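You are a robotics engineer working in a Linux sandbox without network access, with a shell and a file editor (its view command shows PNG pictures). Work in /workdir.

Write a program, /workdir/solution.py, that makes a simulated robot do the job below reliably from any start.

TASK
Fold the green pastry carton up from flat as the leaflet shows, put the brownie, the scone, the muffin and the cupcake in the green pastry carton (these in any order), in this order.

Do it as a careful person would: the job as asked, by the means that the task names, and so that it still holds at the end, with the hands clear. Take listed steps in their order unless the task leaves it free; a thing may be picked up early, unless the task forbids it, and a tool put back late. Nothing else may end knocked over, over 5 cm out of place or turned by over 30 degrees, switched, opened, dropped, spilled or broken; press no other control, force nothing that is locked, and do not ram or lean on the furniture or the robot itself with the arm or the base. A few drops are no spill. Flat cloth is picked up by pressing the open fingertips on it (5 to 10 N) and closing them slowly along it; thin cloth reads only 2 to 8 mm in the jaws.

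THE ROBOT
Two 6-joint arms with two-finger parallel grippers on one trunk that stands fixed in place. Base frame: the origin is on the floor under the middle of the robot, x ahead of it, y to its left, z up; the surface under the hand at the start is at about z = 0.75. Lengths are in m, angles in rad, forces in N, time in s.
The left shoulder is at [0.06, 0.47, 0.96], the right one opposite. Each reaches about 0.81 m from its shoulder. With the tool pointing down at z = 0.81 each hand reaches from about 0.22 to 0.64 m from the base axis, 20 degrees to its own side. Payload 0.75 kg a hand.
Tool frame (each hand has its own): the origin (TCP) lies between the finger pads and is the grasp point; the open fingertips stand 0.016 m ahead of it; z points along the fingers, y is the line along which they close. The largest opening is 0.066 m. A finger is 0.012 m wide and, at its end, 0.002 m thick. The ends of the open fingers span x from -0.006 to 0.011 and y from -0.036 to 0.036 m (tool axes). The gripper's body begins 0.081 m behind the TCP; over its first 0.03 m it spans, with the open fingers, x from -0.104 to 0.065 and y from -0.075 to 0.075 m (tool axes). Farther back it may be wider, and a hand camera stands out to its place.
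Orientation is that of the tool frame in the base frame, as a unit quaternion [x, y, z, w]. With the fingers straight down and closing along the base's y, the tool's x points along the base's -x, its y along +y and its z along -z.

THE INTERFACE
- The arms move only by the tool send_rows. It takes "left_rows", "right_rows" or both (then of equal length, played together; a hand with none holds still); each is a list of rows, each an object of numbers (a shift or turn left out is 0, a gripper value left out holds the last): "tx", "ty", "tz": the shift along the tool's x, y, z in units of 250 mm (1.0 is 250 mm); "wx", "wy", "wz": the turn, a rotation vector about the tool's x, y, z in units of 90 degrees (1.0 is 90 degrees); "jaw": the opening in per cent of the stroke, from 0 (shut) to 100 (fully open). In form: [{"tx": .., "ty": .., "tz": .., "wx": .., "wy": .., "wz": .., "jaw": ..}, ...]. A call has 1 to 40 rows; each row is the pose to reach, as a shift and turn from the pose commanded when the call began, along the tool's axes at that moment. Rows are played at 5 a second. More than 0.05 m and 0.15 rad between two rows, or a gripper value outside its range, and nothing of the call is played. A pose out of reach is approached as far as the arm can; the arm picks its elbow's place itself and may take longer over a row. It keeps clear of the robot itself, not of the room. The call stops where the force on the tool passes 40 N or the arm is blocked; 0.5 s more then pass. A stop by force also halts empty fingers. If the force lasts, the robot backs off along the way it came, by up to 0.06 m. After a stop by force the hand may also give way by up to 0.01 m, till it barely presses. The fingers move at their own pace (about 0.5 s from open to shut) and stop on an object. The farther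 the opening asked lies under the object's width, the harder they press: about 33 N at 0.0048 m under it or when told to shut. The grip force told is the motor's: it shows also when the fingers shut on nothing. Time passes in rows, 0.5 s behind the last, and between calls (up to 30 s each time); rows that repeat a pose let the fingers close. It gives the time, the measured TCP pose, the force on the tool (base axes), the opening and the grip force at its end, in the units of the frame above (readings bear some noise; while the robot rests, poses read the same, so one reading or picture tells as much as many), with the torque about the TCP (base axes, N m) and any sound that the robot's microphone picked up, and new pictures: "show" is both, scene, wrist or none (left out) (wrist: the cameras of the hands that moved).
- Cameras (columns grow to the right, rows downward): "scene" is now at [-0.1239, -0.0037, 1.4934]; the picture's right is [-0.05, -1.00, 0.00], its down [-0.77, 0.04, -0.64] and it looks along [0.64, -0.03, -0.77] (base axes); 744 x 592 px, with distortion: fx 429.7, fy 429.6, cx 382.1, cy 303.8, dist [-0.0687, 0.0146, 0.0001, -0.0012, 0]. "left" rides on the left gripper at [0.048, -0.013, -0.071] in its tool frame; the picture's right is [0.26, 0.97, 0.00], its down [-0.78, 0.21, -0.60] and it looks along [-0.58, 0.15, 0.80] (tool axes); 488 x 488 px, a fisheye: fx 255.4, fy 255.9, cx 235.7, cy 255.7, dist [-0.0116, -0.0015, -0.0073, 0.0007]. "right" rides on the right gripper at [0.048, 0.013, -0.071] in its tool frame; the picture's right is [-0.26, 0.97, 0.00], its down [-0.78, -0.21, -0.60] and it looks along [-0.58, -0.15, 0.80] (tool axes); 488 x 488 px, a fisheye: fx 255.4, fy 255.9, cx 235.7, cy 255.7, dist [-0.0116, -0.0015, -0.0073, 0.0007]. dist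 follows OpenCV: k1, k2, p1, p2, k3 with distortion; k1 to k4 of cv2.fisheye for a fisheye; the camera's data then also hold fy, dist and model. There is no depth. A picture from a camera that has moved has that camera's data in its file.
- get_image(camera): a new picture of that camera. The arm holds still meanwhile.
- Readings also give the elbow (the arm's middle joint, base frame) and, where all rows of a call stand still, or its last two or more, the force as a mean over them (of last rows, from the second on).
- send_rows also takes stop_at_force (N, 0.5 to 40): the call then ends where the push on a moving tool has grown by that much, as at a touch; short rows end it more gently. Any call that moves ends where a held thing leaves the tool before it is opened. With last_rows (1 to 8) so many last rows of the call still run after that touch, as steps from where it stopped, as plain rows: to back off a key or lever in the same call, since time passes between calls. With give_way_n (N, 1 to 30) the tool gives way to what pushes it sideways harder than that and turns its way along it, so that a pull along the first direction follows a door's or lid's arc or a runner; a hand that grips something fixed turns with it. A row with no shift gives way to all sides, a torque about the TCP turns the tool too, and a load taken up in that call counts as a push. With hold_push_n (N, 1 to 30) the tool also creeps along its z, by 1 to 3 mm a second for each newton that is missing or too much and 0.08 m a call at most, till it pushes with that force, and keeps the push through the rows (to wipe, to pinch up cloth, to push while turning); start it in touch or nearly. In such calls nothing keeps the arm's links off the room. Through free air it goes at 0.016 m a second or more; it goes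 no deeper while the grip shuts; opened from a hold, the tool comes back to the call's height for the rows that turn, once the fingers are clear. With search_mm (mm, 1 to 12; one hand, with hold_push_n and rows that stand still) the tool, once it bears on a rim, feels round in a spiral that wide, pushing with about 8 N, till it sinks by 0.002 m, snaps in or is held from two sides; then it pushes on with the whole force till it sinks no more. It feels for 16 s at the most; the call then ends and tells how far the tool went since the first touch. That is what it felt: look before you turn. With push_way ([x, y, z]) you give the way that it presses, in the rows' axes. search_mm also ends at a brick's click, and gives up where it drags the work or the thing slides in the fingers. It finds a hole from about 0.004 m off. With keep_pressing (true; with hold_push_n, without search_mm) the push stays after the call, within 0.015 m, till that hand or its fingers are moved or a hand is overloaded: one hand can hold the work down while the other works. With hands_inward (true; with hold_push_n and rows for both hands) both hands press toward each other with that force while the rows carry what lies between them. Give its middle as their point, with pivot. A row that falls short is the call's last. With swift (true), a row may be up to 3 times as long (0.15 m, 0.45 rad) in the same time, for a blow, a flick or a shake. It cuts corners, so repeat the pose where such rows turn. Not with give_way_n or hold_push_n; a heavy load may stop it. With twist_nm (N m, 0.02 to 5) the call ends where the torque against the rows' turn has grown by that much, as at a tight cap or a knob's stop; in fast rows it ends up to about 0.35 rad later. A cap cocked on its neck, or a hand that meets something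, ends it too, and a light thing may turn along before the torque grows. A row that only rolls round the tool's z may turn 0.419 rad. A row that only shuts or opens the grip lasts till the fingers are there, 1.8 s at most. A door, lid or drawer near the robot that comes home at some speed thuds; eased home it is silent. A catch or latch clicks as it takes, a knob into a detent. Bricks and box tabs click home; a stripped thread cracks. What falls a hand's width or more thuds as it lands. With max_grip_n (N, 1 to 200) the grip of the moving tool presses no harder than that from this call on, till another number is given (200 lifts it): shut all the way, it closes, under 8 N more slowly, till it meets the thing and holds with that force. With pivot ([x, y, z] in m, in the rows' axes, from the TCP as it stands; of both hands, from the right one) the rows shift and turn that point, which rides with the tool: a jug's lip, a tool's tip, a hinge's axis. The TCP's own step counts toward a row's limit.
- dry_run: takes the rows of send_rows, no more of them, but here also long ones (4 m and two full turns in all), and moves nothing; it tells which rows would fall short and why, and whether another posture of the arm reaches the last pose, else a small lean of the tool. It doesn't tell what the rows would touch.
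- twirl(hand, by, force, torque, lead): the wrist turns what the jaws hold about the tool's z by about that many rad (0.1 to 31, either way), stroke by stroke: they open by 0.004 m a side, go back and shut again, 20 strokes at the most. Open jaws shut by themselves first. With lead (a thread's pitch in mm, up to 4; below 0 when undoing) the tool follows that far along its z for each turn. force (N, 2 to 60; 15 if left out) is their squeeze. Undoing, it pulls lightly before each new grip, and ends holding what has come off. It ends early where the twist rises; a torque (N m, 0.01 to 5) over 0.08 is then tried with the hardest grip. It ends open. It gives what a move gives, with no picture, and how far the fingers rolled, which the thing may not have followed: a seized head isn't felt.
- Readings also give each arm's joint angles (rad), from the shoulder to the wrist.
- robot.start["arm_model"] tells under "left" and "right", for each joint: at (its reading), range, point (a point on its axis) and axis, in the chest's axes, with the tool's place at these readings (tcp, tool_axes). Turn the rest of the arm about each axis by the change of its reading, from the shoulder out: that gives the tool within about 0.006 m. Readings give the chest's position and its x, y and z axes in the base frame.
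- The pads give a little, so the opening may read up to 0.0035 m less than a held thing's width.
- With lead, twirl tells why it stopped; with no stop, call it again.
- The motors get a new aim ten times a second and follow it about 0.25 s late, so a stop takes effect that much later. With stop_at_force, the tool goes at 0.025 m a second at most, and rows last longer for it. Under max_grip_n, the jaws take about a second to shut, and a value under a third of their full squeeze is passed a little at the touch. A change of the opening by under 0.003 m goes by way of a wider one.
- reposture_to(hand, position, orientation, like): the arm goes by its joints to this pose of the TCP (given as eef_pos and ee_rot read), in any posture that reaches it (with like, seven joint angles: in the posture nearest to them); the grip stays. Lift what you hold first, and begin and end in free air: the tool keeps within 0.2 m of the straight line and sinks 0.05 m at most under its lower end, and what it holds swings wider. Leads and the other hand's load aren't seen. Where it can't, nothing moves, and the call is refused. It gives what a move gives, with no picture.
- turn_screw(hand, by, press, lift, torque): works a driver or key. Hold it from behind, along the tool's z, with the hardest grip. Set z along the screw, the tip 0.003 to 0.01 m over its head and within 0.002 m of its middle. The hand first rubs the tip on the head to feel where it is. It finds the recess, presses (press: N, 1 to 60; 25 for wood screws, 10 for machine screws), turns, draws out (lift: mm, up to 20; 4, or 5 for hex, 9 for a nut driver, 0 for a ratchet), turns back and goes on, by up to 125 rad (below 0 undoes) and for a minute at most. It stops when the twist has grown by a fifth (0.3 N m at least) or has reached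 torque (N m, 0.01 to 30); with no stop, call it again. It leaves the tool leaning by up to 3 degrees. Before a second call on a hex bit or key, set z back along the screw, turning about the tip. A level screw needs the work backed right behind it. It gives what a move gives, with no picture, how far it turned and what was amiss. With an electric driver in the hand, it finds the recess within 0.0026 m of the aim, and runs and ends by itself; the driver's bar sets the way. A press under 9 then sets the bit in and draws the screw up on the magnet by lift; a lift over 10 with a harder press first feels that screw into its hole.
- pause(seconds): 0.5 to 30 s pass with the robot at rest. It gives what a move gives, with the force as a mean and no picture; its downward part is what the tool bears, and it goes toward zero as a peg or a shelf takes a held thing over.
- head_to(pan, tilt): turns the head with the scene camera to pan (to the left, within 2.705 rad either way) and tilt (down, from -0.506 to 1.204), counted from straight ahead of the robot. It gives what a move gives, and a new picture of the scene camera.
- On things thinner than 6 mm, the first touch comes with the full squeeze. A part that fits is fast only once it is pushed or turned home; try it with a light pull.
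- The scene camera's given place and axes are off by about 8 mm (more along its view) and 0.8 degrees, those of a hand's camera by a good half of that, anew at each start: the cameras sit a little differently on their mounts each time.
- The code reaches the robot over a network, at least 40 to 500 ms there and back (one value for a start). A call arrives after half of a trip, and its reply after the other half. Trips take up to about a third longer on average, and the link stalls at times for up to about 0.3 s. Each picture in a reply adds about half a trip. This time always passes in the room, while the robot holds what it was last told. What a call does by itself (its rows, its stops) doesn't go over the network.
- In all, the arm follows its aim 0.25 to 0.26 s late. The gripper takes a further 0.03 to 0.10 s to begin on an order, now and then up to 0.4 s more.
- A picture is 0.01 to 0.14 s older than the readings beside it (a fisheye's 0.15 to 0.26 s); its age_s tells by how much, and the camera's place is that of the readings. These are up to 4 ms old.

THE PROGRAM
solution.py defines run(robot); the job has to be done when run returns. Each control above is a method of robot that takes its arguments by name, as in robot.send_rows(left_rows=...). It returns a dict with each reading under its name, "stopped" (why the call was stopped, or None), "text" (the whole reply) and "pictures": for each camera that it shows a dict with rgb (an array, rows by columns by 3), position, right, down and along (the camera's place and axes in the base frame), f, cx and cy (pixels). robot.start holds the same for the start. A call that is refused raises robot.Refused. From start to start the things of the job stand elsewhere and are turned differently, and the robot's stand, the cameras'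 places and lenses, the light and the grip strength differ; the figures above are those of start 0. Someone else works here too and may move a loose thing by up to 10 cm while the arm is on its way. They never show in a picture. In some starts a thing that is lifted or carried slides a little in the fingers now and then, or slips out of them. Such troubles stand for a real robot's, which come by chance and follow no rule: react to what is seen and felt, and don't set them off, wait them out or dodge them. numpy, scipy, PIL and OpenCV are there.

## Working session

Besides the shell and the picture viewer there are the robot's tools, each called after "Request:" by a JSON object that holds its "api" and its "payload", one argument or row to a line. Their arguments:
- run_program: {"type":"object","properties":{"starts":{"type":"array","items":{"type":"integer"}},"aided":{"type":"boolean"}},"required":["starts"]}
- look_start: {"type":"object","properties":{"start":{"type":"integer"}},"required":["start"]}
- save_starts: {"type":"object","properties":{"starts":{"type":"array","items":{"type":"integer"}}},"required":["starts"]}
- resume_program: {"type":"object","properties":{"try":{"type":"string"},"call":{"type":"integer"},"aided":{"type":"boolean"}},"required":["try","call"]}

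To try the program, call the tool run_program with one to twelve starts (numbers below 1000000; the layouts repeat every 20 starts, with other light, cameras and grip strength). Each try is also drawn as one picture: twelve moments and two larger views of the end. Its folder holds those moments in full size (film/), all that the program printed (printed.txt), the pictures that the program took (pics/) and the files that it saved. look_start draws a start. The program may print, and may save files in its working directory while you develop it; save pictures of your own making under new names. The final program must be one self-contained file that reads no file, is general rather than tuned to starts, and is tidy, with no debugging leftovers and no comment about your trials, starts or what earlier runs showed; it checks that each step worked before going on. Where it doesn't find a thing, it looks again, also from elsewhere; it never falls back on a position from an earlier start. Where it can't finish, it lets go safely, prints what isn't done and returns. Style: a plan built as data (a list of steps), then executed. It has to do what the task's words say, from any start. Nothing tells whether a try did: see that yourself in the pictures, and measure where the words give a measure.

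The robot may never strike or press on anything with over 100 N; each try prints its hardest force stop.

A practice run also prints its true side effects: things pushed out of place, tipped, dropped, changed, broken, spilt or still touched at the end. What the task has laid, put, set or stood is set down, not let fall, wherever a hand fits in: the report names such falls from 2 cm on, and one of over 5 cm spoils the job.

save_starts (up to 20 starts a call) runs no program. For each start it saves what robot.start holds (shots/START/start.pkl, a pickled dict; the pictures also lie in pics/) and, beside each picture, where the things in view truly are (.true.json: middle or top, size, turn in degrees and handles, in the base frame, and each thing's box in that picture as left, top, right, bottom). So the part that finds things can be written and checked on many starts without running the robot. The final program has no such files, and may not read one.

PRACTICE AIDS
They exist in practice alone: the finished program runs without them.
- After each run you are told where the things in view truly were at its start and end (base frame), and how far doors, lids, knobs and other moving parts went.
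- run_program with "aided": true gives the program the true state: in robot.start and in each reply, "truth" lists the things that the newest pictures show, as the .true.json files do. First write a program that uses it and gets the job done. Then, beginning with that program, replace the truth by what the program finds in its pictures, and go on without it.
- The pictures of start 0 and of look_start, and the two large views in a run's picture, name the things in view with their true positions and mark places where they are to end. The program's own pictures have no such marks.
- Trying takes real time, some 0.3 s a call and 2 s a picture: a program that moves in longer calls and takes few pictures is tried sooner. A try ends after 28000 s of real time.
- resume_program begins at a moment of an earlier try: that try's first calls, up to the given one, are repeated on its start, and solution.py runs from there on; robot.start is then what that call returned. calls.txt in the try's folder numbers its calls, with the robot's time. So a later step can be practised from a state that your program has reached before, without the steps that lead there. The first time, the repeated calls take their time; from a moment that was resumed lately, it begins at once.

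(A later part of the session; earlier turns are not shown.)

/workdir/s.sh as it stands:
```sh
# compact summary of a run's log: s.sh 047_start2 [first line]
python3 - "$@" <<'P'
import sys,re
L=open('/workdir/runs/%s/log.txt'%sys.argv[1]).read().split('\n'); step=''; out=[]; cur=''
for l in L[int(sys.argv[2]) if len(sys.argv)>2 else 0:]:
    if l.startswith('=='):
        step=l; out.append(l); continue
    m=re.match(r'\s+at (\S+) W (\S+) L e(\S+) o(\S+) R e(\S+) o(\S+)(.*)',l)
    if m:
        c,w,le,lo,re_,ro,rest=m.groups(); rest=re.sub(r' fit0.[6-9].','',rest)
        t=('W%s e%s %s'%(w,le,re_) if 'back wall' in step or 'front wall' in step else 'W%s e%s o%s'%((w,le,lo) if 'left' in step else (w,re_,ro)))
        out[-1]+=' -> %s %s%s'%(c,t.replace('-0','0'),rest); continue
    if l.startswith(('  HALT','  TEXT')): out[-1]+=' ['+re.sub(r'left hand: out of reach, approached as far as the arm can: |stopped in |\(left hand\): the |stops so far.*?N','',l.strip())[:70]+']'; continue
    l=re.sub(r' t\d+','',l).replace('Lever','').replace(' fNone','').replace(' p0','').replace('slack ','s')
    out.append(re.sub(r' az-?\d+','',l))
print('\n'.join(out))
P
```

```bash
cd /workdir; cat src/b_arm.py src/dev.py
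```

```text
# --------------------------------------------------------------------- arm

Way = namedtuple("Way", "place axes gap push at", defaults=(None, 0.0, None))
Way.__doc__ = "Point midway between the fingertips, tool axes, opening, and a downward push (N) at a point."


class Halt(Exception):
    """A move ended early or could not be made."""


class Arm:
    """Moves the true fingertips, allowing for joint offsets, joint friction and joint softness."""

    SLACK = vec(5.5, 9.5, 7.5, 2.5, 2.0, 4.0) * 1e-3
    STIFFNESS = vec(55, 240, 227, 10.4, 40, 11) * 1e3

    def __init__(self, robot, side):
        self.robot, self.side, self.reply = robot, side, robot.start
        self.offsets, self.mount, self.tip = np.zeros(6), np.zeros(6), TIP.copy()
        self.bias, self.drift = np.zeros(6), np.zeros(6)
        self.shift = np.zeros(3)  # from where a thing is taken to be to where this arm finds it
        self.heard, self.holding, self.calibrated = "", False, False
        self.resume()

    def resume(self):
        """Goes on from where the arm stands, as the robot does after a stop."""
        self.aim, self.jaw = self.joints, None
        self.command = (np.asarray(self.reply[self.side + "_eef_pos"], float) * 1000,
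                        Rotation.from_quat(self.reply[self.side + "_ee_rot"]).as_matrix())
        self.drift = np.zeros(6)

    @property
    def joints(self):
        q, mirror = self.reply[self.side + "_joint angles"], -SIDE[self.side]
        return vec(mirror * q[0], q[1], q[3], mirror * q[4], q[5], mirror * q[6])

    @property
    def width(self):
        return self.reply[self.side + "_width"] * 1000

    @property
    def squeeze(self):
        return self.reply[self.side + "_gripper_force"]

    @property
    def force(self):
        return np.asarray(self.reply[self.side + "_contact_force"], float)

    def pose(self, frame, joints=None):
        """Fingertips and tool axes in a frame, as read or at the given joint readings."""
        tcp, axes = chain(self.side, (self.joints if joints is None else joints) + self.offsets)[:2]
        return frame.from_base(tcp + axes @ self.tip - self.shift), frame.axes.T @ axes

    def lower_finger(self, frame):
        """The lower of the two fingertips, and the direction from it to the other."""
        place, axes = self.pose(frame)
        across = axes[:, 1] * (1 if axes[2, 1] >= 0 else -1)
        return place - across * self.width / 2, across

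    def touches(self, frame, height):
        """Corrects the fingers' length, now that the lower one is known to stand at a height."""
        error = self.lower_finger(frame)[0][2] - height
        if abs(error) < 6:
            self.tip[2] = np.clip(self.tip[2] + 0.7 * error, TIP[2] - 6, TIP[2] + 6)

    def goal(self, frame):
        return self.pose(frame, self.aim)

    def joints_for(self, frame, way):
        axes = frame.axes @ way.axes
        q = solve(self.side, frame.to_base(way.place) + self.shift - axes @ self.tip, axes)
        return None if q is None else q - self.offsets

    def leeway(self, frame, way):
        """By how much a low way is within reach, also from above, and clear of the robot's stand."""
        q = self.joints_for(frame, way)
        if q is None or abs(q[5]) > 2.85:
            return -math.inf
        tcp, axes, points, _ = chain(self.side, q)
        span = max(np.linalg.norm(points[-1] + UP * rise - points[0]) for rise in (0, 60))
        return min(602 - span, (q[4] / DEG - 13) * 3, (tcp + axes @ TIP)[0] - stand_off(axes))

    def view(self, picture, joints, offsets=None, mount=None):
        """A picture of the hand's camera, placed by the calibrated arm."""
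        offsets = self.offsets if offsets is None else offsets
        mount = self.mount if mount is None else mount
        told = View(picture)
        read_tcp, read_axes = chain(self.side, joints)[:2]
        tcp, axes = chain(self.side, joints + offsets)[:2]
        seat = read_axes.T @ (told.place - read_tcp) + mount[:3]
        return View(picture, tcp + axes @ seat - self.shift, axes @ spin(mount[3:]) @ read_axes.T @ told.axes)

    def _commands(self, frame, ways):
        """The poses to command so that the arm goes through the ways and presses as they ask."""
        aim, drift, commands = self.aim, self.drift, []
        for way in ways:
            q = self.joints_for(frame, way)
            if q is None:
                raise Halt("out of reach")
            drift, aim = np.clip(drift + (q - aim) / 0.002, -1, 1), q
            share = 1 - 0.55 * min(1, abs(way.push) / 12)
            q = q - self.bias + drift * self.SLACK * vec(1, share, share, 1, 1, 1)
            if way.push:
                points, axes = chain(self.side, aim + self.offsets)[2:]
                at = frame.to_base(way.place if way.at is None else way.at)
                q = q - way.push * np.cross(axes, at - points)[:, 2] / self.STIFFNESS
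            commands.append(chain(self.side, q)[:2])
        return commands, aim, drift

    def _row(self, pose, gap):
        place, axes = self.command
        values = [*axes.T @ (pose[0] - place) / 250, *spin_of(axes.T @ pose[1]) / (math.pi / 2)]
        row = dict(zip(("tx", "ty", "tz", "wx", "wy", "wz"), map(float, values)))
        if gap is not None:
            jaw = float(np.clip(gap / STROKE * 100, 0, 100))
            jaw = 0.0 if jaw < 4.9 else jaw
            if self.jaw is None or abs(jaw - self.jaw) >= 4.9:
                self.jaw = jaw
            row["jaw"] = self.jaw
        return row

    def follow(self, frame, ways, grip=None, show=None, swift=False, **options):
        """Plays the ways, one row each. Raises Halt where the robot stops."""
        commands, aim, drift = self._commands(frame, ways)
        scale = 3 if swift else 1
        steps, last = [], self.command
        for index, (pose, way) in enumerate(zip(commands, ways)):
            steps += [(part, way.gap, index) for part in between(last, pose, 46 * scale, 0.14 * scale)]
            last = pose
        if grip is not None:
            options["max_grip_n"] = grip
        if swift:
            options["swift"] = True
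        for first in range(0, len(steps), 40):
            part = steps[first:first + 40]
            if show and first + 40 >= len(steps):
                options["show"] = show
            options[self.side + "_rows"] = [self._row(pose, gap) for pose, gap, _ in part]
            try:
                self.reply = self.robot.send_rows(**options)
            except self.robot.Refused as refusal:
                raise Halt(str(refusal))
            text = self.reply["text"]
            self.heard += " ".join(re.findall(r"heard: (.*)", text)) + " "
            stop = self.reply["stopped"] or "".join(re.findall(r"out of reach.*", text))
            if stop:
                self.resume()
                row = re.search(r"row (\d+)", stop)
                done = part[min(int(row.group(1)), len(part)) - 1][2] if row else 0
                if "left the tool" in stop and not self.holding and all(way.push < 5 for way in ways):
                    return self.follow(frame, ways[done:], grip, show, swift)
                raise Halt(stop)
            self.command = part[-1][0]
        self.aim, self.drift = aim, drift

    def move(self, frame, place, axes=None, gap=None, step=35, hold=0, learn=True, **options):
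        """Goes in a straight line, and learns how far off the joints come to rest."""
        start = self.goal(frame)
        poses = between(start, (np.asarray(place, float), start[1] if axes is None else axes), step, 0.13)
        self.follow(frame, [Way(*pose, gap) for pose in poses + poses[-1:] * hold], **options)
        if learn:
            self.learn()

    def hurry(self, frame, way, hold=0, **options):
        """Goes through free air, swiftly if the hand is empty, by way of the wrist's own range of turn."""
        start, end = self.aim, self.joints_for(frame, way)
        if end is None:
            raise Halt("out of reach")
        first = self.goal(frame)[0]
        length = max(np.linalg.norm(way.place - first) / 70, np.abs(end - start).max() / 0.36)
        count = 2 + math.ceil(length * (3.5 if self.holding else 1))
        ways = []
        for k in np.sin(np.arange(1, count + 1) / count * math.pi / 2):
            curved = Way(*self.pose(frame, start + (end - start) * k), way.gap)
            straight = curved._replace(place=first + (way.place - first) * k)
            ways.append(curved if self.joints_for(frame, straight) is None else straight)
        self.follow(frame, ways + ways[-1:] * hold, swift=not self.holding, **options)
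        self.learn()

    def learn(self):
        self.bias = self.bias + 0.6 * (self.joints - self.aim)

    def reposture(self, frame, way):
        """Goes by the joints, which also makes the commanded pose known exactly."""
        q = self.joints_for(frame, way)
        if q is None:
            raise Halt("out of reach")
        tcp, axes = chain(self.side, q)[:2]
        mirror = -SIDE[self.side]
        like = [mirror * q[0], q[1], 0.0, q[2], mirror * q[3], q[4], mirror * q[5]]
        try:
            self.reply = self.robot.reposture_to(
                hand=self.side, position=list(map(float, tcp / 1000)), like=list(map(float, like)),
                orientation=list(map(float, Rotation.from_matrix(axes).as_quat())))
        except self.robot.Refused as refusal:
            raise Halt(str(refusal))
        self.resume()
        if self.reply["stopped"]:
            raise Halt(self.reply["stopped"])
        self.aim, self.command, self.bias = q, (tcp, axes), np.zeros(6)



# ---- development aids
import builtins, pickle, time, traceback, os
np.set_printoptions(suppress=True, linewidth=200, precision=1)
LOG = open('log.txt', 'w'); FINE = open('fine.txt', 'w')
def log(*a): builtins.print(*a, file=LOG, flush=True); fine(*a)
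def fine(*a): builtins.print(*a, file=FINE, flush=True)
def things(r): return {x['name'].replace('green pastry ', ''): x for x in (r.get('truth') or [])}
def true_name(key):
    fb = {1: 'back', -1: 'front'}; lr = {1: 'left', -1: 'right'}
    if key[0] == 'wall': return 'carton %s wall' % fb[key[1]]
    if key[0] == 'ear': return 'carton %s %s ear' % (lr[key[2]], fb[key[1]])
    return 'carton %s %s' % (lr[key[1]], {'outer': 'outer wall', 'top': 'wall top', 'inner': 'inner wall'}[key[0]])
def true_frame(T):
    c = T.get('carton')
    if c is None: return None
    P, Q = [vec(0, 0)], [np.array(c['centre'][:2]) * 1e3]; yaws = [wrap(c['yaw'] + 90, 180)]
    for key, p in ((('wall', 1), (61, 0)), (('wall', -1), (-61, 0)), (('outer', 1), (0, 100.8)), (('outer', -1), (0, -100.8))):
        t = T.get(true_name(key))
        if t: P.append(vec(*p)); Q.append(np.array(t['pivot'][:2]) * 1e3); yaws.append(wrap(atan2(t['axis'][1], t['axis'][0]) + 90 * (key[0] == 'wall'), 180))
    P, Q = np.array(P), np.array(Q)
    f = least_squares(lambda x: np.r_[((P @ turn(UP, x[2])[:2, :2].T + x[:2] - Q) / 0.3).ravel(), (np.array(yaws[:2]) - x[2]) / 0.3], [*Q[0], yaws[0]])
    return Frame(*f.x)
def show_angles(a):
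    g = lambda *k: '/'.join('?' if a.get(x) is None else '%.0f' % a[x] for x in k)
    return 'W %s L e%s o%s R e%s o%s' % (g(('wall', 1), ('wall', -1)), *[s for sv in (1, -1) for s in (g(('ear', 1, sv), ('ear', -1, sv)), g(('outer', sv), ('top', sv), ('inner', sv)))])
class Spy:
    """wraps the robot: counts calls, logs"""
    def __init__(s, robot):
        s.robot = robot; s.start = robot.start; s.Refused = robot.Refused; s.calls = 0; s.last = robot.start; s.truth = things(robot.start); s.fresh = s.truth; s.t0 = time.time(); s.job = None; s.map = None
    def angles(s, T=None):
        T = s.fresh if T is None else T
        return {k: T[true_name(k)]['now'] for k in PANELS if true_name(k) in T}
    def frame(s):
        f = true_frame(s.fresh)
        if f is None or s.map is None: return f
        t0, c0 = s.map
        return Frame(*c0.to_base(t0.from_base(f.origin))[:2], f.yaw + c0.yaw - t0.yaw)
    def __getattr__(s, name):
        def call(**k):
            s.calls += 1
            try: r = getattr(s.robot, name)(**k)
            except s.Refused as e: log('REFUSED', name, str(e)[:300]); raise
            if 'time_s' in r: s.last = r
            s.fresh = things(r); s.truth.update(s.fresh)
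            extra = [l for l in r['text'].split('\n') if not (l.startswith(('left_', 'right_', 'time_s', 'chest', 'head', 'truth', 'stops so far')) or 'joints allow' in l)]
            if extra: (log if 'heard' in str(extra) or 'reach' in str(extra) else fine)('  TEXT #%d' % s.calls, [e[:160] for e in extra])
            j = s.job
            side = 'right' if 'right_rows' in k else 'left'
            if j and j.carton and name == 'send_rows':
                arm = j.arms[side]; old = arm.reply; arm.reply = r
                p, R = arm.pose(j.carton); w = arm.width; f = s.frame()
                d = '' if f is None else 'c%.0f,%.0f,%.0f' % (*j.carton.from_base(f.origin)[:2], f.yaw - j.carton.yaw)
                fine('   #%d n%d t%.0f' % (s.calls, len(k[side + '_rows']), r['time_s']), p - R[:, 1] * w / 2, p + R[:, 1] * w / 2, 'w%.1f g%.0f F%s' % (w, r[side + '_gripper_force'], ','.join('%.0f' % x for x in arm.force)), show_angles(s.angles()), d)
                arm.reply = old
            return r
        return call
def brief(stroke):
    if isinstance(stroke, Lever): return 'Lever(%.0f,%.0f az%.0f gap%.0f a%.0f r%.0f f%s p%.0f)' % (*stroke.hinge, stroke.azimuth, stroke.gap, stroke.angle, stroke.roll_to, stroke.fold_to and round(stroke.fold_to), stroke.pitch)
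    if hasattr(stroke, 'target'): return '%s(%.0f,%.0f,%.0f %s)' % (type(stroke).__name__, stroke.target.x, stroke.target.y, stroke.target.yaw, getattr(stroke, 'su', ''))
    return type(stroke).__name__
_perform = Job.perform
def perform(job, stroke):
    log(' #%d t%.0f' % (job.robot.calls, job.robot.last['time_s']), brief(stroke), 'slack %.0f' % job.slack(stroke))
    job.last_stroke = brief(stroke)
    return _perform(job, stroke)
_init = Halt.__init__
def halt_init(self, *a): _init(self, *a); log('  HALT', str(a[0])[:60])
Halt.__init__ = halt_init
Job.perform = perform
def save_state(job, tag, **more):
    spy = job.robot
    state = dict(calls=spy.calls, carton=(job.carton.x, job.carton.y, job.carton.yaw), angles=dict(job.angles), room=(job.room.back, job.room.left, job.room.right, job.room.near), clicks=dict(job.clicks), head=job.head, head_shift=job.head_shift, pastries={n: (p.frame and (p.frame.x, p.frame.y, p.frame.yaw), p.foot) for n, p in job.pastries.items()},
                 arms={k: {n: getattr(a, n) for n in ('offsets', 'tip', 'mount', 'bias', 'drift', 'aim', 'jaw', 'command', 'shift', 'calibrated')} for k, a in job.arms.items()},
                 map=spy.map and [(f.x, f.y, f.yaw) for f in spy.map], truth=spy.fresh, known=dict(spy.truth), stroke=getattr(job, 'last_stroke', None), **more)
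    pickle.dump(state, open('%s_%04d.pkl' % (tag, spy.calls), 'wb'))
_glance = Job.glance
def glance(job, su, sv, height):
    spy = job.robot; before = dict(carton=(job.carton.x, job.carton.y, job.carton.yaw), angles=dict(job.angles))
    fit = _glance(job, su, sv, height)
    f, true, seen = spy.frame(), spy.angles(), dict(zip(PANELS, fit.angles))
    note = 'fit%.2f' % fit.share
    if f is not None:
        d = fit.carton.from_base(f.origin)
        if np.abs(d).max() > 2: note += ' OFF%.0f,%.0f' % (d[0], d[1])
    for k, a in true.items():
        if k[0] in ('wall', 'outer') and abs(a - seen[k]) > 4 or k[0] == 'ear' and abs(a - seen[k]) > 8 and a < 85: note += ' %s%s=%.0f' % (k[0][0].upper(), ''.join('%+d' % i for i in k[1:]), a)
        if k[0] == 'inner' and ('top', k[1]) in true and abs(crease_of(true, k[1]) - crease_of(seen, k[1])) > 11: note += ' C%+d=%.0f' % (k[1], crease_of(true, k[1]))
    log('    at %.0f,%.0f,%.0f' % (fit.carton.x, fit.carton.y, fit.carton.yaw), show_angles(seen), note)
    old = job.carton, job.angles; job.carton, job.angles = fit.carton, seen
    save_state(job, 'look', picture=job.arm.reply['pictures']['left'], joints=job.arm.joints, side=(su, sv), before=before, **(dict(true_carton=(f.x, f.y, f.yaw), true_angles={**seen, **true}) if f else {}))
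    job.carton, job.angles = old
    return fit
Job.glance = glance
def true_rel(job, name):
    T = job.robot.truth; f = true_frame(T)
    if f is None or name not in T: return ''
    t = T[name]; return 'true%s %s foot%.0f tilt%s' % ('' if name in job.robot.fresh else '?', f.from_base(np.array(t['centre']) * 1e3)[:2].round(), t['foot_top_z'][0] * 1e3 - TABLE, t.get('tilt'))
def spied(owner, name, note, tag=None):
    inner = getattr(owner, name) if owner else globals()[name]
    def outer(*a, **k):
        try: r = inner(*a, **k)
        except Halt: r = 'HALT'; raise
        finally:
            job = JOBS[0]
            try:
                log(' #%d t%.0f' % (job.robot.calls, job.robot.last['time_s']), name, note(job, locals().get('r'), *a))
                if tag and len(a) > 1 and isinstance(a[1], Arm): save_state(job, tag, picture=a[1].reply['pictures'][a[1].side], joints=a[1].joints, hand=a[1].side, name=getattr(a[2], 'name', None), width=a[1].width)
                elif tag: save_state(job, tag)
            except Exception: log(traceback.format_exc())
        return r
    setattr(owner, name, outer) if owner else globals().update({name: outer})
JOBS = []
def rel(job, p): return '%s %s %s' % (p.name, p.frame and job.carton.from_base(p.frame.origin)[:2].round(), true_rel(job, p.name))
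def one_dec(r): return round(r, 1) if isinstance(r, float) else r
spied(Job, 'find_close', lambda j, r, _, arm, p: '%s %s %s' % (arm.side, one_dec(r), rel(j, p)), 'close')
spied(Job, 'find_carton_past', lambda j, r, _, arm, p: '%s w%.1f g%.1f' % (one_dec(r), arm.width, arm.squeeze), 'past')
spied(Job, 'find_pastries', lambda j, r, _: '%s carton %.0f,%.0f,%.0f ' % (r, j.carton.x, j.carton.y, j.carton.yaw) + '; '.join(rel(j, p) for p in j.pastries.values()), 'scene')
spied(Job, 'calibrate', lambda j, r, _, arm, *a: '%s %s %s at %s' % (arm.side, arm.offsets / DEG, arm.mount[:3], r and vec(r.x, r.y, r.yaw)))
spied(None, 'take', lambda j, r, arm, p, yaw, lean, lift: '%s %s yaw%.0f lean%d w%.1f g%.1f' % (r or '', arm.side, yaw, lean, arm.width, arm.squeeze))
spied(None, 'set_down', lambda j, r, arm, p, yaw, lean: '%s yaw%.0f at %s' % (r, yaw, j.carton.from_base(p.frame.origin)[:2]))
for name_ in ('sight_blank', 'sight_finished'):
    def wrap_(inner):
        def outer(*a):
            fit = inner(*a); fine('   sight %.2f' % fit.share); SHARES.append(round(fit.share * 100)); return fit
        return outer
    globals()[name_] = wrap_(globals()[name_])
SHARES = []
def dev_run(robot, steps, job=None):
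    spy = job.robot if job else Spy(robot)
    job = spy.job = job or Job(spy); JOBS.append(job)
    for step in steps:
        log('==', step.text, '#%d t%.0f real %.0f' % (spy.calls, spy.last['time_s'], time.time() - spy.t0))
        try: step.carry_out(job)
        except (Unfinished, Halt) as e: log('FAILED', repr(e)); break
        except Exception: log(traceback.format_exc()); break
        if SHARES: log('  shares', *SHARES); SHARES.clear()
        if isinstance(step, Survey):
            f = true_frame(spy.fresh)
            if f: spy.map = (f, job.carton)
            log('  cal', job.arm.offsets / DEG, job.arm.mount[:3], 'carton %.1f %.1f %.1f' % (job.carton.x, job.carton.y, job.carton.yaw), f and 'true %.1f %.1f %.1f' % (f.x, f.y, f.yaw), 'room %.0f %.0f %.0f %.0f' % (job.room.back, job.room.left, job.room.right, job.room.near))
    log('end #%d t%.0f real %.0f' % (spy.calls, spy.last['time_s'], time.time() - spy.t0))
def resumed(robot):
    import base64
    s = pickle.loads(base64.b64decode(STATE)); spy = Spy(robot); spy.calls = s['calls']; job = spy.job = Job(spy)
    spy.truth.update(s['known']); spy.fresh = s['truth']
    spy.map = s['map'] and tuple(Frame(*f) for f in s['map'])
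    job.carton, job.angles, job.room, job.clicks, job.viewed = Frame(*s['carton']), s['angles'], Room(*s['room']), s.get('clicks', {1: 2, -1: 2}), s.get('side')
    job.head, job.head_shift, job.arm.calibrated = s.get('head', (0.0, 0.7)), s.get('head_shift', vec(12, 23, 0, 0, 0, 0)), True
    for n, (f, foot) in s.get('pastries', {}).items(): job.pastries[n].frame, job.pastries[n].foot = f and Frame(*f), foot
    for k, a in s['arms'].items():
        for n, v in a.items(): setattr(job.arms[k], n, v)
    return job
def go_on(robot, steps): dev_run(robot, steps, resumed(robot))
```

```bash
cd /workdir; cat src/e_room.py src/f_xpack.py src/d_xpastry.py
```

```text
# ---------------------------------------------------------------- the table

def finger_points(gap, sign):
    """Points on the back of a finger and on its pad, from between the fingertips."""
    back = [(a * (5 + 0.3 * h), sign * (gap / 2 + 2 + 0.42 * h), -h) for h in (0, 12, 20, 28, 34, 40, 46, 54, 70)
            for a in (1, 0, -1)]
    return np.array(back + [(a * (6 + 0.3 * h), sign * gap / 2, -h) for h in (0, 55) for a in (1, -1)])


def hand_points(gap):
    """Points round the fingers, the gripper's body, its camera and the wrist."""
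    points = [*finger_points(gap, 1), *finger_points(gap, -1)]
    for box in (((-22, 18), (-75, 0, 75), (-97, -121)), ((40, 62), (-35, -12, 12, 35), (-71,)), ((62,), (-35, 35), (-101,)),
                ((-107, -75), (-25, 0, 25), (-95, -146)), ((-50, 50), (-50, 50), (-216,))):
        points += itertools.product(*box)
    return np.array(points)


def hull(way):
    return way.place + hand_points(STROKE if way.gap is None else way.gap) @ way.axes.T


def wrist_bend(wrists, pointing):
    """Angle between forearm and tool for wrists at places about the shoulder; near zero the wrist loses a freedom."""
    span, level = np.linalg.norm(wrists, axis=1), np.linalg.norm(wrists[:, :2], axis=1)
    slope = (np.arccos(np.clip((FOREARM ** 2 + span ** 2 - UPPER_ARM ** 2) / (2 * FOREARM * span), -1, 1))
             - np.arctan2(wrists[:, 2], level))
    return np.arccos(np.cos(slope) * (wrists[:, :2] @ pointing[:2]) / level - np.sin(slope) * pointing[2]) / DEG


@dataclass
class Room:
    """The free part of the dark work strip: its back edge (x) and the nearest things on either side (y).

    near is how much nearer to the robot the hand reads than it is."""

    back: float
    left: float
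    right: float
    near: float = 0.0

    DEPTH, REACH = 270, 597

    def slack(self, frame, ways, shifts, card=(), side="left"):
        """For each shift of the frame, by how much hand and card keep clear of everything and within reach."""
        dx, dy = np.atleast_2d(shifts).T
        x, y, z = (frame.to_base(np.concatenate([hull(way) for way in ways] + list(card))) - UP * TABLE).T
        margins = [self.left - 4 - y.max() - dy]
        if z.min() < 76:
            margins += [self.back + 16 - x[z < 76].max() - dx,
                        (y + np.interp(z, (14, 20, 60, 76), (0, 15, 15, 200))).min() + dy - self.right]
        if len(card):
            margins.append(min(frame.x - 70, x[z < 8].min() + 30) + dx - (self.back - self.DEPTH))
        for way in ways:
            tip, axes = frame.to_base(way.place), frame.axes @ way.axes
            wrist = tip - axes[:, 2] * (HAND + TIP[2]) - shoulder(side)
            wrist = np.stack([wrist[0] + dx, wrist[1] + dy, wrist[2] + 0 * dx], 1)
            margins += [self.REACH - np.linalg.norm(wrist, axis=1), (wrist_bend(wrist, axes[:, 2]) - 13) * 3]
            if way.place[2] < 100:
                margins.append(tip[0] + dx - stand_off(axes) - self.near)
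            if way.place[2] < 20:
                margins.append(tip[0] + dx - abs(axes[0, 1]) * way.gap / 2 - 14 - (self.back - self.DEPTH))
        return np.min(margins, 0)

    def best_shift(self, frame, ways, enough, card=(), side="left"):
        """The shortest shift of the frame that gives enough slack, or else the most, and that slack."""
        shifts = np.mgrid[-160:161:4, -300:301:4].reshape(2, -1).T
        slack = self.slack(frame, ways, shifts, card, side)
        best = np.argmax(np.minimum(slack, enough) - 0.02 * np.linalg.norm(shifts, axis=1))
        return shifts[best], slack[best]

    def fit_in(self, frame, way, side="left"):
        """A way through free air, shifted as little as it needs to be clear and within reach."""
        shift = self.best_shift(frame, [way], 12, side=side)[0]
        return way._replace(place=way.place + vec(*shift, 0) @ frame.axes)


def find_room(view, cues, blank):
    """Measures the free part of the strip about the blank, in a picture of the scene camera."""
    cell, half = 4, (280, 520)
    values, _ = table_map(view, cues.all, Frame(blank.x, blank.y), half, cell, 0)
    plain, light = np.abs(values[..., 0]) < 0.14, values[..., 2]
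    row, column = half[0] // cell, half[1] // cell
    level = np.median(light[row - 10:row + 10, column - 20:column + 20])
    dark = (plain & (light < level - 0.15))[:, column - 110:column + 60].mean(1)
    drop = [dark[k - 3:k].mean() - dark[k:k + 3].mean() for k in range(row + 12, len(dark) - 3)]
    edge = row + 12 + int(np.argmax(drop))
    band = slice(max(0, edge - 48), edge - 3)
    strip = np.percentile(light[band][plain[band]], 25)
    things = cv2.morphologyEx((plain & (light > (strip + level) / 2 + 0.2))[band].astype(np.uint8), cv2.MORPH_OPEN,
                              np.ones((3, 3), np.uint8)).any(0)
    things[[0, -1]] = True
    left = column + int(np.argmax(things[column:]))
    right = column - int(np.argmax(things[column::-1]))
    return Room(blank.x + (edge - 0.5 - row) * cell, blank.y + (left - 0.5 - column) * cell,
                blank.y + (right + 0.5 - column) * cell)


# ---------------------------------------------------------------- packing

PLACES = (vec(-24, -42, 0), vec(29, -42, 0), vec(-24, 42, 0), vec(29, 42, 0))
LEANS, GOOD_MARGIN, HOVER = (0, 8, 16, 23, 30), 7, 68
RELEASE_GAP, PASTRY_GRIP = 54, 7

Hold = namedtuple("Hold", "margin yaw")
Transfer = namedtuple("Transfer", "merit side lean pick place put")


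def clearance(points, carton, pastries):
    """How far each set of points keeps from the carton's walls and from the pastries."""
    u, v, z = np.moveaxis(np.abs(carton.from_base(points)), -1, 0)
    beyond_u, beyond_v = u - WALL_HINGE, v - OUTER_HINGE + TOP / 2
    aside = np.abs(np.maximum(beyond_u, beyond_v)) - np.where(beyond_u > beyond_v, 1, 3)
    gaps = [np.maximum(aside, z - WALL - 1)]
    for pastry in pastries:
        away = np.linalg.norm((points - pastry.frame.origin)[..., :2], axis=-1)
        gaps.append(np.maximum(away - 22.5, z - pastry.foot - pastry.height))
    return np.min(gaps, (0, -1))


def opening_for(pastry):
    return RELEASE_GAP if pastry.inside else STROKE


def best_hold(arm, pastry, lean, carton, others, back, setting):
    """The turn of the hand in which it has the most room about a pastry, to take it or to set it down."""
    frame = pastry.ground
    yaws = carton.yaw + np.arange(-180, 180, 10) if setting or not pastry.square else pastry.frame.yaw + np.arange(0, 360, 90)
    ways = [pastry.grasp(yaw, lean) for yaw in yaws]
    hand = hand_points(opening_for(pastry))
    points = np.array([way.place + hand @ way.axes.T for way in ways])
    if setting:
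        points = np.concatenate([points, [pastry.points() @ turn(UP, yaw).T for yaw in yaws]], 1)
    points = frame.to_base(points)
    behind = np.maximum(back + 16 - points[..., 0], points[..., 2] - TABLE - 76).min(1)
    margins = np.minimum(np.minimum(clearance(points, carton, others), behind), GOOD_MARGIN + 2)
    margins -= 0.004 * np.abs(wrap(yaws + 45 * SIDE[arm.side]))
    best = Hold(-100, 0)
    for index in np.argsort(-margins):
        if margins[index] <= best.margin:
            break
        best = max(best, Hold(min(margins[index], arm.leeway(frame, ways[index]) / 2), yaws[index]))
    return best


def set_at(pastry, carton, place):
    return replace(pastry, frame=carton.moved(*place[:2]), foot=CARD)


def best_transfers(arms, pastry, places, carton, others, back, favour=None):
    """For each place in the carton, the arm, lean and turns with which a pastry is best brought there."""
    picks = {(side, lean): best_hold(arms[side], pastry, lean, carton, others, back, False)
             for side in arms for lean in LEANS}
    transfers = []
    for place in places:
        best = Transfer(-200, None, 0, None, place, None)
        for (side, lean), pick in picks.items():
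            bonus = 0.7 * (favour == side) - 0.03 * lean
            if min(pick.margin, GOOD_MARGIN) + bonus > best.merit:
                put = best_hold(arms[side], set_at(pastry, carton, place), lean, carton, others, back, True)
                merit = min(pick.margin, put.margin, GOOD_MARGIN) + bonus
                if merit > best.merit:
                    best = Transfer(merit, side, lean, pick, place, put)
        transfers.append(best)
    return transfers


def plan_packing(arms, waiting, placed, carton, back, favour=None):
    """Shares the free places out among the waiting pastries. Returns their transfers, in their order."""
    def free(place):
        return min([np.linalg.norm(carton.from_base(other.frame.origin) - place) for other in placed], default=100)

    places = sorted(PLACES, key=free)[-len(waiting):]
    table = []
    for index, pastry in enumerate(waiting):
        others = placed + waiting[index + 1:]
        table.append([best_transfers(arms, pastry, [place], carton, others + [
            set_at(waiting[0], carton, other) for other in places if index and other is not place], back, favour)[0]
            for place in places])
    options = [[row[column] for row, column in zip(table, order)] for order in itertools.permutations(range(len(places)))]
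    return max(options, key=lambda option: sum(min(one.merit, 3) * 4 + one.merit for one in option))


def carrying_height(pastry, target, others):
    """How high the foot of a pastry is carried, to clear the walls and the pastries on its way."""
    line = np.linspace(pastry.frame.origin, target.frame.origin, 20)
    return 11 + max([WALL + 1] + [other.foot + other.height for other in others
                                  if np.linalg.norm(line - other.frame.origin, axis=1).min() < 56])


def hover(arm, pastry, yaw, lean):
    """Brings the open hand over a pastry, and takes a picture."""
    way = pastry.grasp(yaw, lean, opening_for(pastry))
    arm.hurry(pastry.ground, way._replace(place=vec(*way.place[:2], HOVER)), hold=2, show="wrist", grip=FULL_GRIP)


def take(arm, pastry, yaw, lean, lift):
    frame, low = pastry.ground, pastry.grasp(yaw, lean)
    arm.move(frame, vec(*low.place[:2], HOVER), low.axes, opening_for(pastry), step=10)
    arm.move(frame, vec(*low.place[:2], pastry.foot + pastry.height + 4), step=12, hold=1)
    arm.move(frame, low.place, step=9, hold=1, learn=False)
    if arm.pose(frame)[0][2] > low.place[2] + 9:
        raise Halt("a finger has come down on something")
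    arm.follow(frame, [low._replace(gap=0)] * 6, grip=PASTRY_GRIP)
    arm.holding = True
    check_hold(arm)
    arm.move(frame, low.place + UP * lift, step=12, learn=False)
    check_hold(arm)


def check_hold(arm):
    if arm.width < 24:
        arm.holding = False
        raise Halt("the jaws are empty")


def set_down(arm, pastry, yaw, lean, insist=False):
    """Lowers the held pastry to its place and opens. Where it meets something on the way, lifts it again instead."""
    frame, low, high = pastry.ground, pastry.grasp(yaw, lean, lift=-1.5), arm.goal(pastry.ground)[0][2]
    arm.move(frame, vec(*low.place[:2], high), low.axes, step=8, hold=1)
    for lift in (36, 22, 10, 0):
        arm.move(frame, low.place + UP * min(lift, high - low.place[2]), step=8, hold=1, learn=False)
        check_hold(arm)
        if lift and not insist and arm.pose(frame)[0][2] > low.place[2] + lift + 5:
            arm.move(frame, vec(*low.place[:2], high), step=12, learn=False)
            return False
    release(arm)
    return True


def release(arm):
    """Opens a little where the hand stands, and rises."""
    place, axes = arm.pose(BASE)
    aim = arm.goal(BASE)[0]
    gap, arm.holding = min(STROKE, max(arm.width + 11, RELEASE_GAP - 4)), False
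    arm.follow(BASE, [Way(aim, axes, gap)] * 4)
    arm.move(BASE, vec(*aim[:2], max(HOVER, place[2])), step=11, hold=2, show="wrist", learn=False)

# ---------------------------------------------------------------- pastries

PLATTER_FLOOR = 4.0


@dataclass
class Pastry:
    """Its coloured crown as rings of (height, radius), the ranges of its red and blue tint, and how it is held:
    the heights of the fingertips and of the middle of the hold above its foot."""

    name: str
    crown: tuple
    red: tuple
    blue: tuple
    tips: float
    middle: float
    square: bool = False
    frame: Frame = None
    foot: float = PLATTER_FLOOR

    @property
    def height(self):
        return self.crown[-1][0]

    @property
    def dark(self):
        return self.red[0] < 0.1

    @property
    def inside(self):
        return self.foot == CARD

    @property
    def ground(self):
        """A frame under it with the base's axes."""
        return Frame(self.frame.x, self.frame.y)

    def points(self):
        """Points round its crown, above the middle of its foot."""
        azimuths = range(45, 360, 90) if self.square else range(0, 360, 20)
        return np.array([radius * heading(azimuth) + UP * z for z, radius in self.crown for azimuth in azimuths])

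    def hull(self):
        return np.array([24 * heading(azimuth) + UP * z for z in (0, self.height - 6) for azimuth in range(0, 360, 30)])

    def grasp(self, yaw, lean, gap=None, lift=0.0):
        """The way of a hand that holds it, leaning toward its camera's side."""
        axes = turn(UP, yaw) @ turn(EY, -lean) @ DOWN
        return Way(UP * (self.foot + self.middle + lift) + axes[:, 2] * (self.middle - self.tips) / cos(lean), axes, gap)


PASTRIES = (
    Pastry("cupcake", ((33, 19.5), (42, 17), (51, 5)), (0.2, 0.6), (0.03, 0.35), 16, 28),
    Pastry("muffin", ((27, 20.5), (31, 22), (38, 17), (45, 6)), (0.06, 0.42), (-0.19, 0.04), 17, 29),
    Pastry("scone", ((17, 22), (26, 20), (32, 10)), (0.12, 0.45), (-0.55, -0.14), 9, 17),
    Pastry("brownie", ((4, 27.5), (26, 27.5)), (0.04, 0.26), (-0.12, 0.045), 8, 15, square=True),
)


def tints(view, cues, around):
    """How red and how blue each pixel is against the grey of the table near a frame, and how bright."""
    levels = np.log(cv2.GaussianBlur(view.rgb.astype(np.float32), (0, 0), 0.8) + 15)
    image = np.dstack([levels[..., 0] - levels[..., 1], levels[..., 2] - levels[..., 1], levels[..., 1]])
    values, pixels = table_map(view, image, Frame(around.x, around.y), (110, 400), 5, 0)
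    grey = values[cues.seen(view, pixels) & (np.abs(values[..., 0]) < 0.14) & (values[..., 2] < 5.45)]
    return image - np.float32([*np.median(grey[:, :2], 0), 0]) if len(grey) > 50 else image


Spot = namedtuple("Spot", "frame score red")


def spot(view, cues, image, pastry, around, reach, allowed=None):
    """Where near a frame the pastry's outline best encloses its colour, how well (up to 1), and how red it is."""
    level = pastry.foot + pastry.crown[1][0]
    for cell, span, turns in ((2.5, np.broadcast_to(reach, 2), (0, 30, 60)), (1.0, (8, 8), range(0, 90, 4))):
        half, grid = 45 if cell < 2 else 55, Frame(around.x, around.y)
        values, pixels = table_map(view, image, grid, (half + span[0], half + span[1]), cell, level)
        red, blue, light = np.moveaxis(values, -1, 0)
        vote = np.clip(np.min([red - pastry.red[0], pastry.red[1] - red, blue - pastry.blue[0], pastry.blue[1] - blue],
                              0) / 0.025, -1, 1)
        if pastry.dark:
            vote = np.where(light > 4.95, -1, np.where(red > -0.08, np.maximum(vote, -0.3), vote))
        vote = np.where(cues.seen(view, pixels), vote, -0.3).astype(np.float32)
        camera, best = grid.from_base(view.place), None
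        for yaw in turns if pastry.square else (0,):
            points = pastry.points() @ turn(UP, yaw).T + UP * pastry.foot
            flat = camera[:2] + (points[:, :2] - camera[:2]) * (camera[2] - level) / (camera[2] - points[:, 2:])
            inside = np.zeros((int(2 * half / cell) + 1,) * 2, np.uint8)
            cv2.fillConvexPoly(inside, cv2.convexHull(np.int32((flat[:, ::-1] + half) / cell * 16)), 1, shift=4)
            ring = cv2.dilate(inside, np.ones((3, 3), np.uint8), iterations=round(5 / cell)) - inside
            template = np.float32(inside / inside.sum() - ring / ring.sum()) / 2
            scores = cv2.GaussianBlur(cv2.matchTemplate(vote, template, cv2.TM_CCORR), (0, 0), 1.2 / cell)
            if allowed and cell > 2:
                x, y = np.mgrid[:scores.shape[0], :scores.shape[1]] * cell
                scores[~allowed(grid.x + x - span[0], grid.y + y - span[1])] = -1
            _, score, _, (column, row) = cv2.minMaxLoc(scores)
            if best is None or score > best.score:
                under = red[row:row + len(inside), column:column + len(inside)][inside > 0]
                best = Spot(grid.moved(row * cell - span[0], column * cell - span[1], yaw), score, np.percentile(under, 70))
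        around = best.frame
    return best


def spot_all(view, cues, pastries, room):
    """The four pastries in a picture of the whole table. Of the two dark ones, the muffin is the rounder and redder."""
    middle = Frame(room.back - 100, room.left - 520)
    image, found = tints(view, cues, middle), {}

    def clear_of(others):
        return lambda x, y: np.all([np.hypot(x - other.frame.x, y - other.frame.y) > 32 for other in others] + [x > 0], 0)

    for pastry in sorted(pastries, key=lambda one: one.dark):
        found[pastry.name] = spot(view, cues, image, pastry, middle, (150, 520), clear_of(found.values()))
    first, second = [pastry for pastry in pastries if pastry.dark]
    swapped = {one.name: spot(view, cues, image, one, found[other.name].frame, 15)
               for one, other in ((first, second), (second, first))}

    def merit(spots):
        return spots["muffin"].score + spots["brownie"].score + 2 * (spots["muffin"].red - spots["brownie"].red)

    return {**found, **swapped} if merit(swapped) > merit(found) else found
```

```bash
cd /workdir; sh s.sh 062_start22 | cut -c1-220; cat trk_test.py trk_show.py
```

```text
== find the flat carton #0 t0 real 0
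 #13 calibrate left [ 0.  -0.6  0.5 -3.8  1.4 -1.7] [-0.8  0.8  4. ] at [271.4 163.6   3.5]
  shares 77 79 72 56 65 55 66 55 69 76
  cal [ 0.  -0.6  0.5 -3.8  1.4 -1.7] [-0.8  0.8  4. ] carton 271.4 163.6 3.5 true 284.6 170.6 4.3 room 429 366 -46 -13
== raise the back wall #13 t30 real 48 -> 271,164,3 W-1/2 e0/0 1/2
 #14 (77,-98 gap5 a1 r40) s40 -> 271,165,3 W-2/2 e0/0 4/2
 #20 (77,-98 gap5 a4 r40) s40 -> 280,174,-2 W-1/1 e0/0 20/2
 #27 (61,-120 gap21 a10 r35) s32 -> 277,175,-3 W12/-1 e1/0 28/2
 #35 (61,0 gap21 a12 r37) s31 -> 262,175,-1 W17/-1 e1/0 25/2
 #44 (61,0 gap22 a17 r37) s17 -> 251,176,-1 W28/-1 e0/0 24/2
 #52 (61,0 gap25 a28 r37) s5 [TEXT #58 ["left hand out of reach, approached as far as the arm can: r] [HALT out of reach, approached as far as the arm can: row 2 (row 2] [HALT row 3 force on the tool passed i] -> 247,176
 #62 Drag(275,160,-0 ) s21 -> 272,155,-1 W35/-1 e0/0 25/2
 #66 (61,0 gap28 a35 r34 f136) s11 -> 264,155,-2 W59/-1 e-1/0 21/2
 #74 Carry(288,159,0 1) s65 -> 274,154,1 W59/-1 e-1/0 21/2
 #79 Carry(290,158,0 1) s55 -> 275,155,1 W59/-1 e-1/0 21/2
 #84 Carry(287,159,0 1) s54 -> 270,155,2 W59/-1 e-1/0 21/2
 #89 (61,0 gap40 a59 r34 f156) s-3 [TEXT #95 ["left hand out of reach, approached as far as the arm can: r] [HALT out of reach, approached as far as the arm can: row 3 (row 3] -> 259,160,2 W61/-1 e-1/0 21/2
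 #99 Carry(295,156,0 1) s71 -> 282,153,0 W60/-1 e-1/0 21/2
 #104 Carry(298,157,0 1) s48 -> 282,153,1 W60/-1 e-1/0 21/2
 #109 Carry(298,157,0 1) s48 -> 283,154,1 W60/-1 e-1/0 21/2
 #114 (61,0 gap41 a60 r34 f158) s1 [TEXT #121 ["left hand out of reach, approached as far as the arm can: ] [HALT out of reach, approached as far as the arm can: row 2 (row 2] -> 261,147,1 W76/-1 e-1/0 2/2
 #125 Carry(309,159,0 1) s70 -> 307,155,-0 W79/7 e-1/0 2/1 OFF-2,1 W-1=0
 #130 (61,0 gap45 a79 r34 f164) s13 -> 292,150,-1 W82/7 e-4/0 -3/1 W-1=0
 #138 Carry(308,158,0 1) s53 -> 307,157,-0 W82/3 e-4/0 -3/1
 #143 (61,0 gap45 a82 r34 f164) s13 -> 294,153,-0 W86/3 e-12/0 -5/1
== raise the front wall #152 t352 real 561 -> 295,154,0 W85/1 e-10/1 -5/1
 #153 Carry(335,158,0 1) s52 -> 331,156,-0 W83/0 e-8/2 -5/1
 #158 (-77,-98 gap5 a1 r40) s12 -> 333,153,-3 W84/0 e-6/2 -5/11
 #165 (-77,-98 gap5 a11 r40) s8 -> 338,149,-8 W82/0 e-2/2 -5/19 E+1+1=-12
 #173 Carry(346,157,0 1) s6 -> 344,156,-0 W84/-1 e-2/2 -5/20 E+1+1=-12
 #178 (-61,-120 gap21 a9 r35) s14 -> 342,159,-1 W83/12 e-2/2 -5/23 E+1+1=-12
 #186 (-61,0 gap21 a12 r37) s11 [HALT row 2 force on the tool passed i] -> 345,159,-1 W83/30 e-2/1 -5/22 E+1+1=-12
 #198 (-61,0 gap26 a30 r37) s19 -> 349,159,-1 W84/54 e-2/1 -5/24 E+1+1=-12
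 #206 (-61,0 gap37 a54 r34 f153) s4 -> 355,160,-1 W85/73 e-1/0 -5/-2 E+1+1=-12
 #215 Carry(331,156,0 -1) s30 -> 338,155,0 W83/73 e0/0 -5/-2 E+1+1=-12
 #220 (-61,0 gap45 a73 r34 f162) s8 -> 345,155,2 W84/82 e0/-13 -5/-8 E+1+1=-12
 #228 Carry(329,159,0 -1) s24 -> 328,161,0 W84/82 e0/-13 -5/-8 E+1+1=-12
 #233 (-61,0 gap45 a82 r34 f165) s18 -> 334,161,1 W82/86 e-1/-19 -5/-18 fit0.57 E+1+1=-12
== fold in the left back ear #241 t555 real 875 -> 334,159,0 W84/84 e-13/-20 o2/-2/2
 #242 Carry(306,159,0 1) s12 -> 308,159,1 W85/84 e-13/-20 o2/-2/0
 #247 EarSweep s15 -> 311,154,1 W71/84 e78/-20 o2/-2/-1
== fold in the left front ear #253 t589 real 927
 #253 Drag(347,158,1 ) s70 -> 348,157,2 W71/84 e78/-20 o1/-1/0
 #257 EarSweep s15 -> 348,156,4 W71/75 e78/80 o1/-1/0
== fold in the right back ear #263 t620 real 971 -> 348,158,4 W67/75 e-5/-14 o2/-1/0
 #264 Drag(304,158,4 ) s67 -> 306,158,4 W68/75 e-5/-14 o1/-1/0
 #268 EarSweep s11 -> 308,164,4 W67/75 e73/-14 o2/-3/1
== fold in the right front ear #274 t655 real 1028
 #274 Drag(348,156,4 ) s66 -> 345,150,4 W67/77 e73/-15 o2/-2/-1
 #278 EarSweep s20 -> 344,153,3 W67/76 e73/79 o1/-1/0
== crease the right inner wall #284 t687 real 1080
 #284 Carry(344,165,0 -1) s21 -> 347,164,0 W67/85 e73/78 o2/-3/1
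 #289 (0,-148 gap21 a-2 r36) s8 [HALT row 3 held thing left the tool;] -> 348,167,1 W71/85 e69/79 o1/-2/2
 #298 (0,-148 gap21 a0 r36) s11 [HALT row 3 held thing left the tool;] -> 348,167,1 W70/85 e72/79 o2/-1/0
 #306 (0,-148 gap21 a-1 r36) s11 -> 347,175,1 W70/85 e67/79 o1/1/17
 #313 (0,-148 gap21 a18 r26 f80) s20 -> 351,180,-1 W70/85 e67/79 o1/0/19
 #320 (0,-148 gap21 a19 r26 f80) s24 [HALT row 3 held thing left the tool;] -> 354,185,-3 W70/85 e67/79 o0/1/31
 #329 (0,-148 gap21 a32 r26 f80) s32 -> 353,189,-3 W70/85 e67/79 o0/0/35
 #336 (0,-148 gap27 a36 r18) s39 -> 355,217,-2 W69/85 e65/78 o0/0/49
 #346 (0,-148 gap27 a48 r18) s65 -> 355,221,-2 W68/84 e74/79 o3/46/43
== raise the right end wall #354 t856 real 1368
 #354 (0,-101 gap10 a3 r46 p14) s13 -> 352,225,-3 W73/84 e73/78 o22/54/43
 #362 (0,-101 gap19 a22 r42 f118 p14) s10 -> 348,232,-2 W80/73 e73/80 o51/46/44
 #371 (0,-101 gap32 a51 r42 f118 p14) s11 -> 346,235,-2 W73/70 e77/84 o60/44/44 W+1=68
== crease the left inner wall #379 t918 real 1471 -> 346,234,-2 W70/68 e77/78 o1/0/1 fit0.50 -> 345,232,-2 W70/67 e77/78 o2/-2/2 E+1-1=83
 #381 Carry(337,96,0 -1) s16 -> 340,100,1 W73/86 e76/78 o0/0/1 W+1=68
 #386 (0,148 gap21 a1 r36) s27 [HALT row 3 held thing left the tool;] -> 348,79,1 W78/85 e67/79 o1/2/10
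 #395 (0,148 gap21 a12 r26 f80) s48 -> 348,78,1 W78/86 e66/80 o-1/5/15
 #402 (0,148 gap21 a20 r26 f80) s49 -> 349,76,0 W75/86 e67/80 o-2/-1/30 fit0.50
 #409 (0,148 gap21 a29 r26 f80) s52 [HALT row 14 held thing left the tool;] -> 350,70,0 W75/86 e66/80 o-2/0/31 fit0.50 -> 350,69,0 W74/86 e65/79 o-1/-2/31 fit0.52
 #417 (0,148 gap21 a30 r26 f80) s59 [HALT row 3 held thing left the tool;] -> 350,63,0 W78/86 e64/80 o-3/0/32
 #425 (0,148 gap21 a32 r26 f80) s65 [HALT row 3 held thing left the tool;] -> 351,53,-0 W77/85 e64/79 o-1/0/33
 #434 (0,148 gap21 a33 r26 f80) s68 -> 347,49,-1 W74/86 e65/80 o-2/-2/45 fit0.50 -> 348,48,-1 W74/85 e64/80 o-2/1/40 fit0.48
 #442 (0,148 gap27 a41 r18) s67 -> 344,49,-1 W73/86 e69/78 o1/48/40 fit0.47 -> 345,49,-1 W73/85 e69/78 o1/44/43 fit0.51
== raise the left end wall #451 t1114 real 1767
 #451 (0,101 gap10 a1 r46 p-14) s71 [HALT row 2 force on the tool passed i] -> 345,48,-1 W73/84 e78/79 o26/49/41 fit0.46 E+1-1=82 -> 345,47,-1 W73/83 e78/79 o25/49/41 fit0.52
 #463 (0,101 gap20 a25 r42 f118 p-14) s64 -> 345,56,-1 W71/69 e81/81 o80/4/50 fit0.41 OFF1,-12 E+1-1=84 O+1=62 C+1=72 -> 346,45,-1 W66/67 e96/108 o65/25/47 fit0.36 E+1+1=83 E-1+1=83 -> 345,48,-1 W71/70 e81/78 o70/10/56 f
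== stand the back wall upright #476 t1188 real 1881
 #476 Carry(301,96,0 1) s-8 -> 302,92,-0 W86/69 e81/76 98/110 fit0.50 E-1-1=85
== stand the front wall upright #481 t1204 real 1901
 #481 Carry(350,96,0 1) s46 -> 348,96,-0 W86/68 e81/76 100/113 fit0.42 OFF-0,2 -> 348,95,-0 W86/67 e81/77 95/112 OFF-0,3
 #487 (-61,0 gap22 a67 r6 f91) s28 -> 351,112,0 W84/86 e84/84 84/113 fit0.35 OFF1,-14 O+1=61 C+1=72 -> 352,96,-0 W86/85 e81/77 102/105 fit0.50 OFF0,3
 #495 (-61,0 gap22 a85 r6 f99) s34 -> 354,118,0 W84/86 e87/87 106/106 fit0.23 OFF1,-20 O+1=60 C+1=72 -> 354,111,0 W84/86 e84/84 102/107 fit0.38 OFF1,-13 O+1=60 C+1=72 -> 354,118,0 W84/86 e87/87 103/107 fit0.23 OFF1,-20 O
== roll the left end over and lock it #507 t1289 real 2038
 #507 RollOver s62 -> 354,111,0 W86/87 e87/87 o88/85/79 fit0.42 C+1=179 -> 354,111,0 W86/87 e87/87 o88/86/79 fit0.53 C+1=179
 #528 Press s54 [TEXT #531 ['heard: click, click']] -> 353,111,0 W85/88 e87/87 o88/88/82 fit0.45 -> 353,110,0 W85/87 e87/87 o88/88/82 fit0.55
== roll the right end over and lock it #534 t1349 real 2137 -> 354,111,0 W90/86 e103/103 o58/43/40
 #535 RollOver s26 [TEXT #547 ['heard: click, click']] -> 357,113,0 W93/89 e103/103 o89/41/39 W+1=86 C-1=180
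 #551 RollOver s30 -> 357,118,-0 W90/89 e103/103 o89/74/68 C-1=179
 #570 RollOver s26 -> 359,121,0 W86/89 e103/103 o88/74/68 C-1=179
 #586 RollOver s29 -> 359,123,0 W86/89 e102/103 o88/74/68 C-1=179
 #602 RollOver s31 -> 359,125,0 W86/89 e102/103 o88/73/67 C-1=179
 #618 RollOver s37 -> 360,127,0 W86/89 e102/103 o88/74/68 C-1=179
 #634 RollOver s35 -> 359,132,-0 W85/89 e102/103 o88/74/68 C-1=179
FAILED Unfinished('the flap does not stay up')
end #650 real 2415

import sys
exec(open('/workdir/trk_data.py').read())
from multiprocessing import Pool
cv2.setNumThreads(1)
def one(path):
    c=load(path); t=time.time(); near=c.s['room'][3] if len(c.s['room'])>3 else {'s0':9,'s2':-12}.get(c.name[4:].split(':')[0],-6); cues=Cues(c.picture,'left').hide_front(c.view,186+near)
    known=np.array([c.before_angles[k] for k in PANELS])
    f,a,_,fit=follow_carton(c.view,cues,c.before,known,c.side)
    if fit<0.5: f,a,_,fit=max((f,a,0,fit),follow_carton(c.view,cues,c.before,known,c.side,True),key=lambda r:r[3])
    return path,(f.x,f.y,f.yaw),a,fit,time.time()-t
if __name__=='__main__':
    paths=sorted(p for pat in sys.argv[1].split(',') for p in glob.glob('/workdir/runs/%s/look_*.pkl'%pat))[int(sys.argv[3]) if len(sys.argv)>3 else 0::int(sys.argv[2]) if len(sys.argv)>2 else 1]
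    with Pool(2) as p: R=p.map(one,paths,1)
    pickle.dump(R,open('/tmp/trk.pkl','wb'))
    exec(open('/workdir/trk_rep.py').read())
import sys
exec(open('/workdir/trk_data.py').read())
R={r[0]:r for r in pickle.load(open('/tmp/trk.pkl','rb'))}
def path_of(n):
    a,b=n.split(':'); return '/workdir/runs/%s/look_%04d.pkl'%(a.replace('_s','_start'),int(b))
out=[]
for n in sys.argv[1:]:
    p=path_of(n); c=load(p); _,f,a,fit,_=R[p]; f=Frame(*f); a=dict(zip(PANELS,a))
    img=draw(c,f,a,col=(255,0,0))
    out.append(label(img,n)[:400])
    g=lambda A:' '.join('%.0f'%A[k] for k in PANELS)
    print(n,'\n  was ',g(c.before_angles),c.true.from_base(c.before.origin).round(0)[:2],round(c.before.yaw-c.true.yaw),'\n  true',g(c.angles),'\n  got ',g(a),c.true.from_base(f.origin).round(1)[:2],'cam',c.true.from_base(c.view.place).round())
montage(out,3)
```

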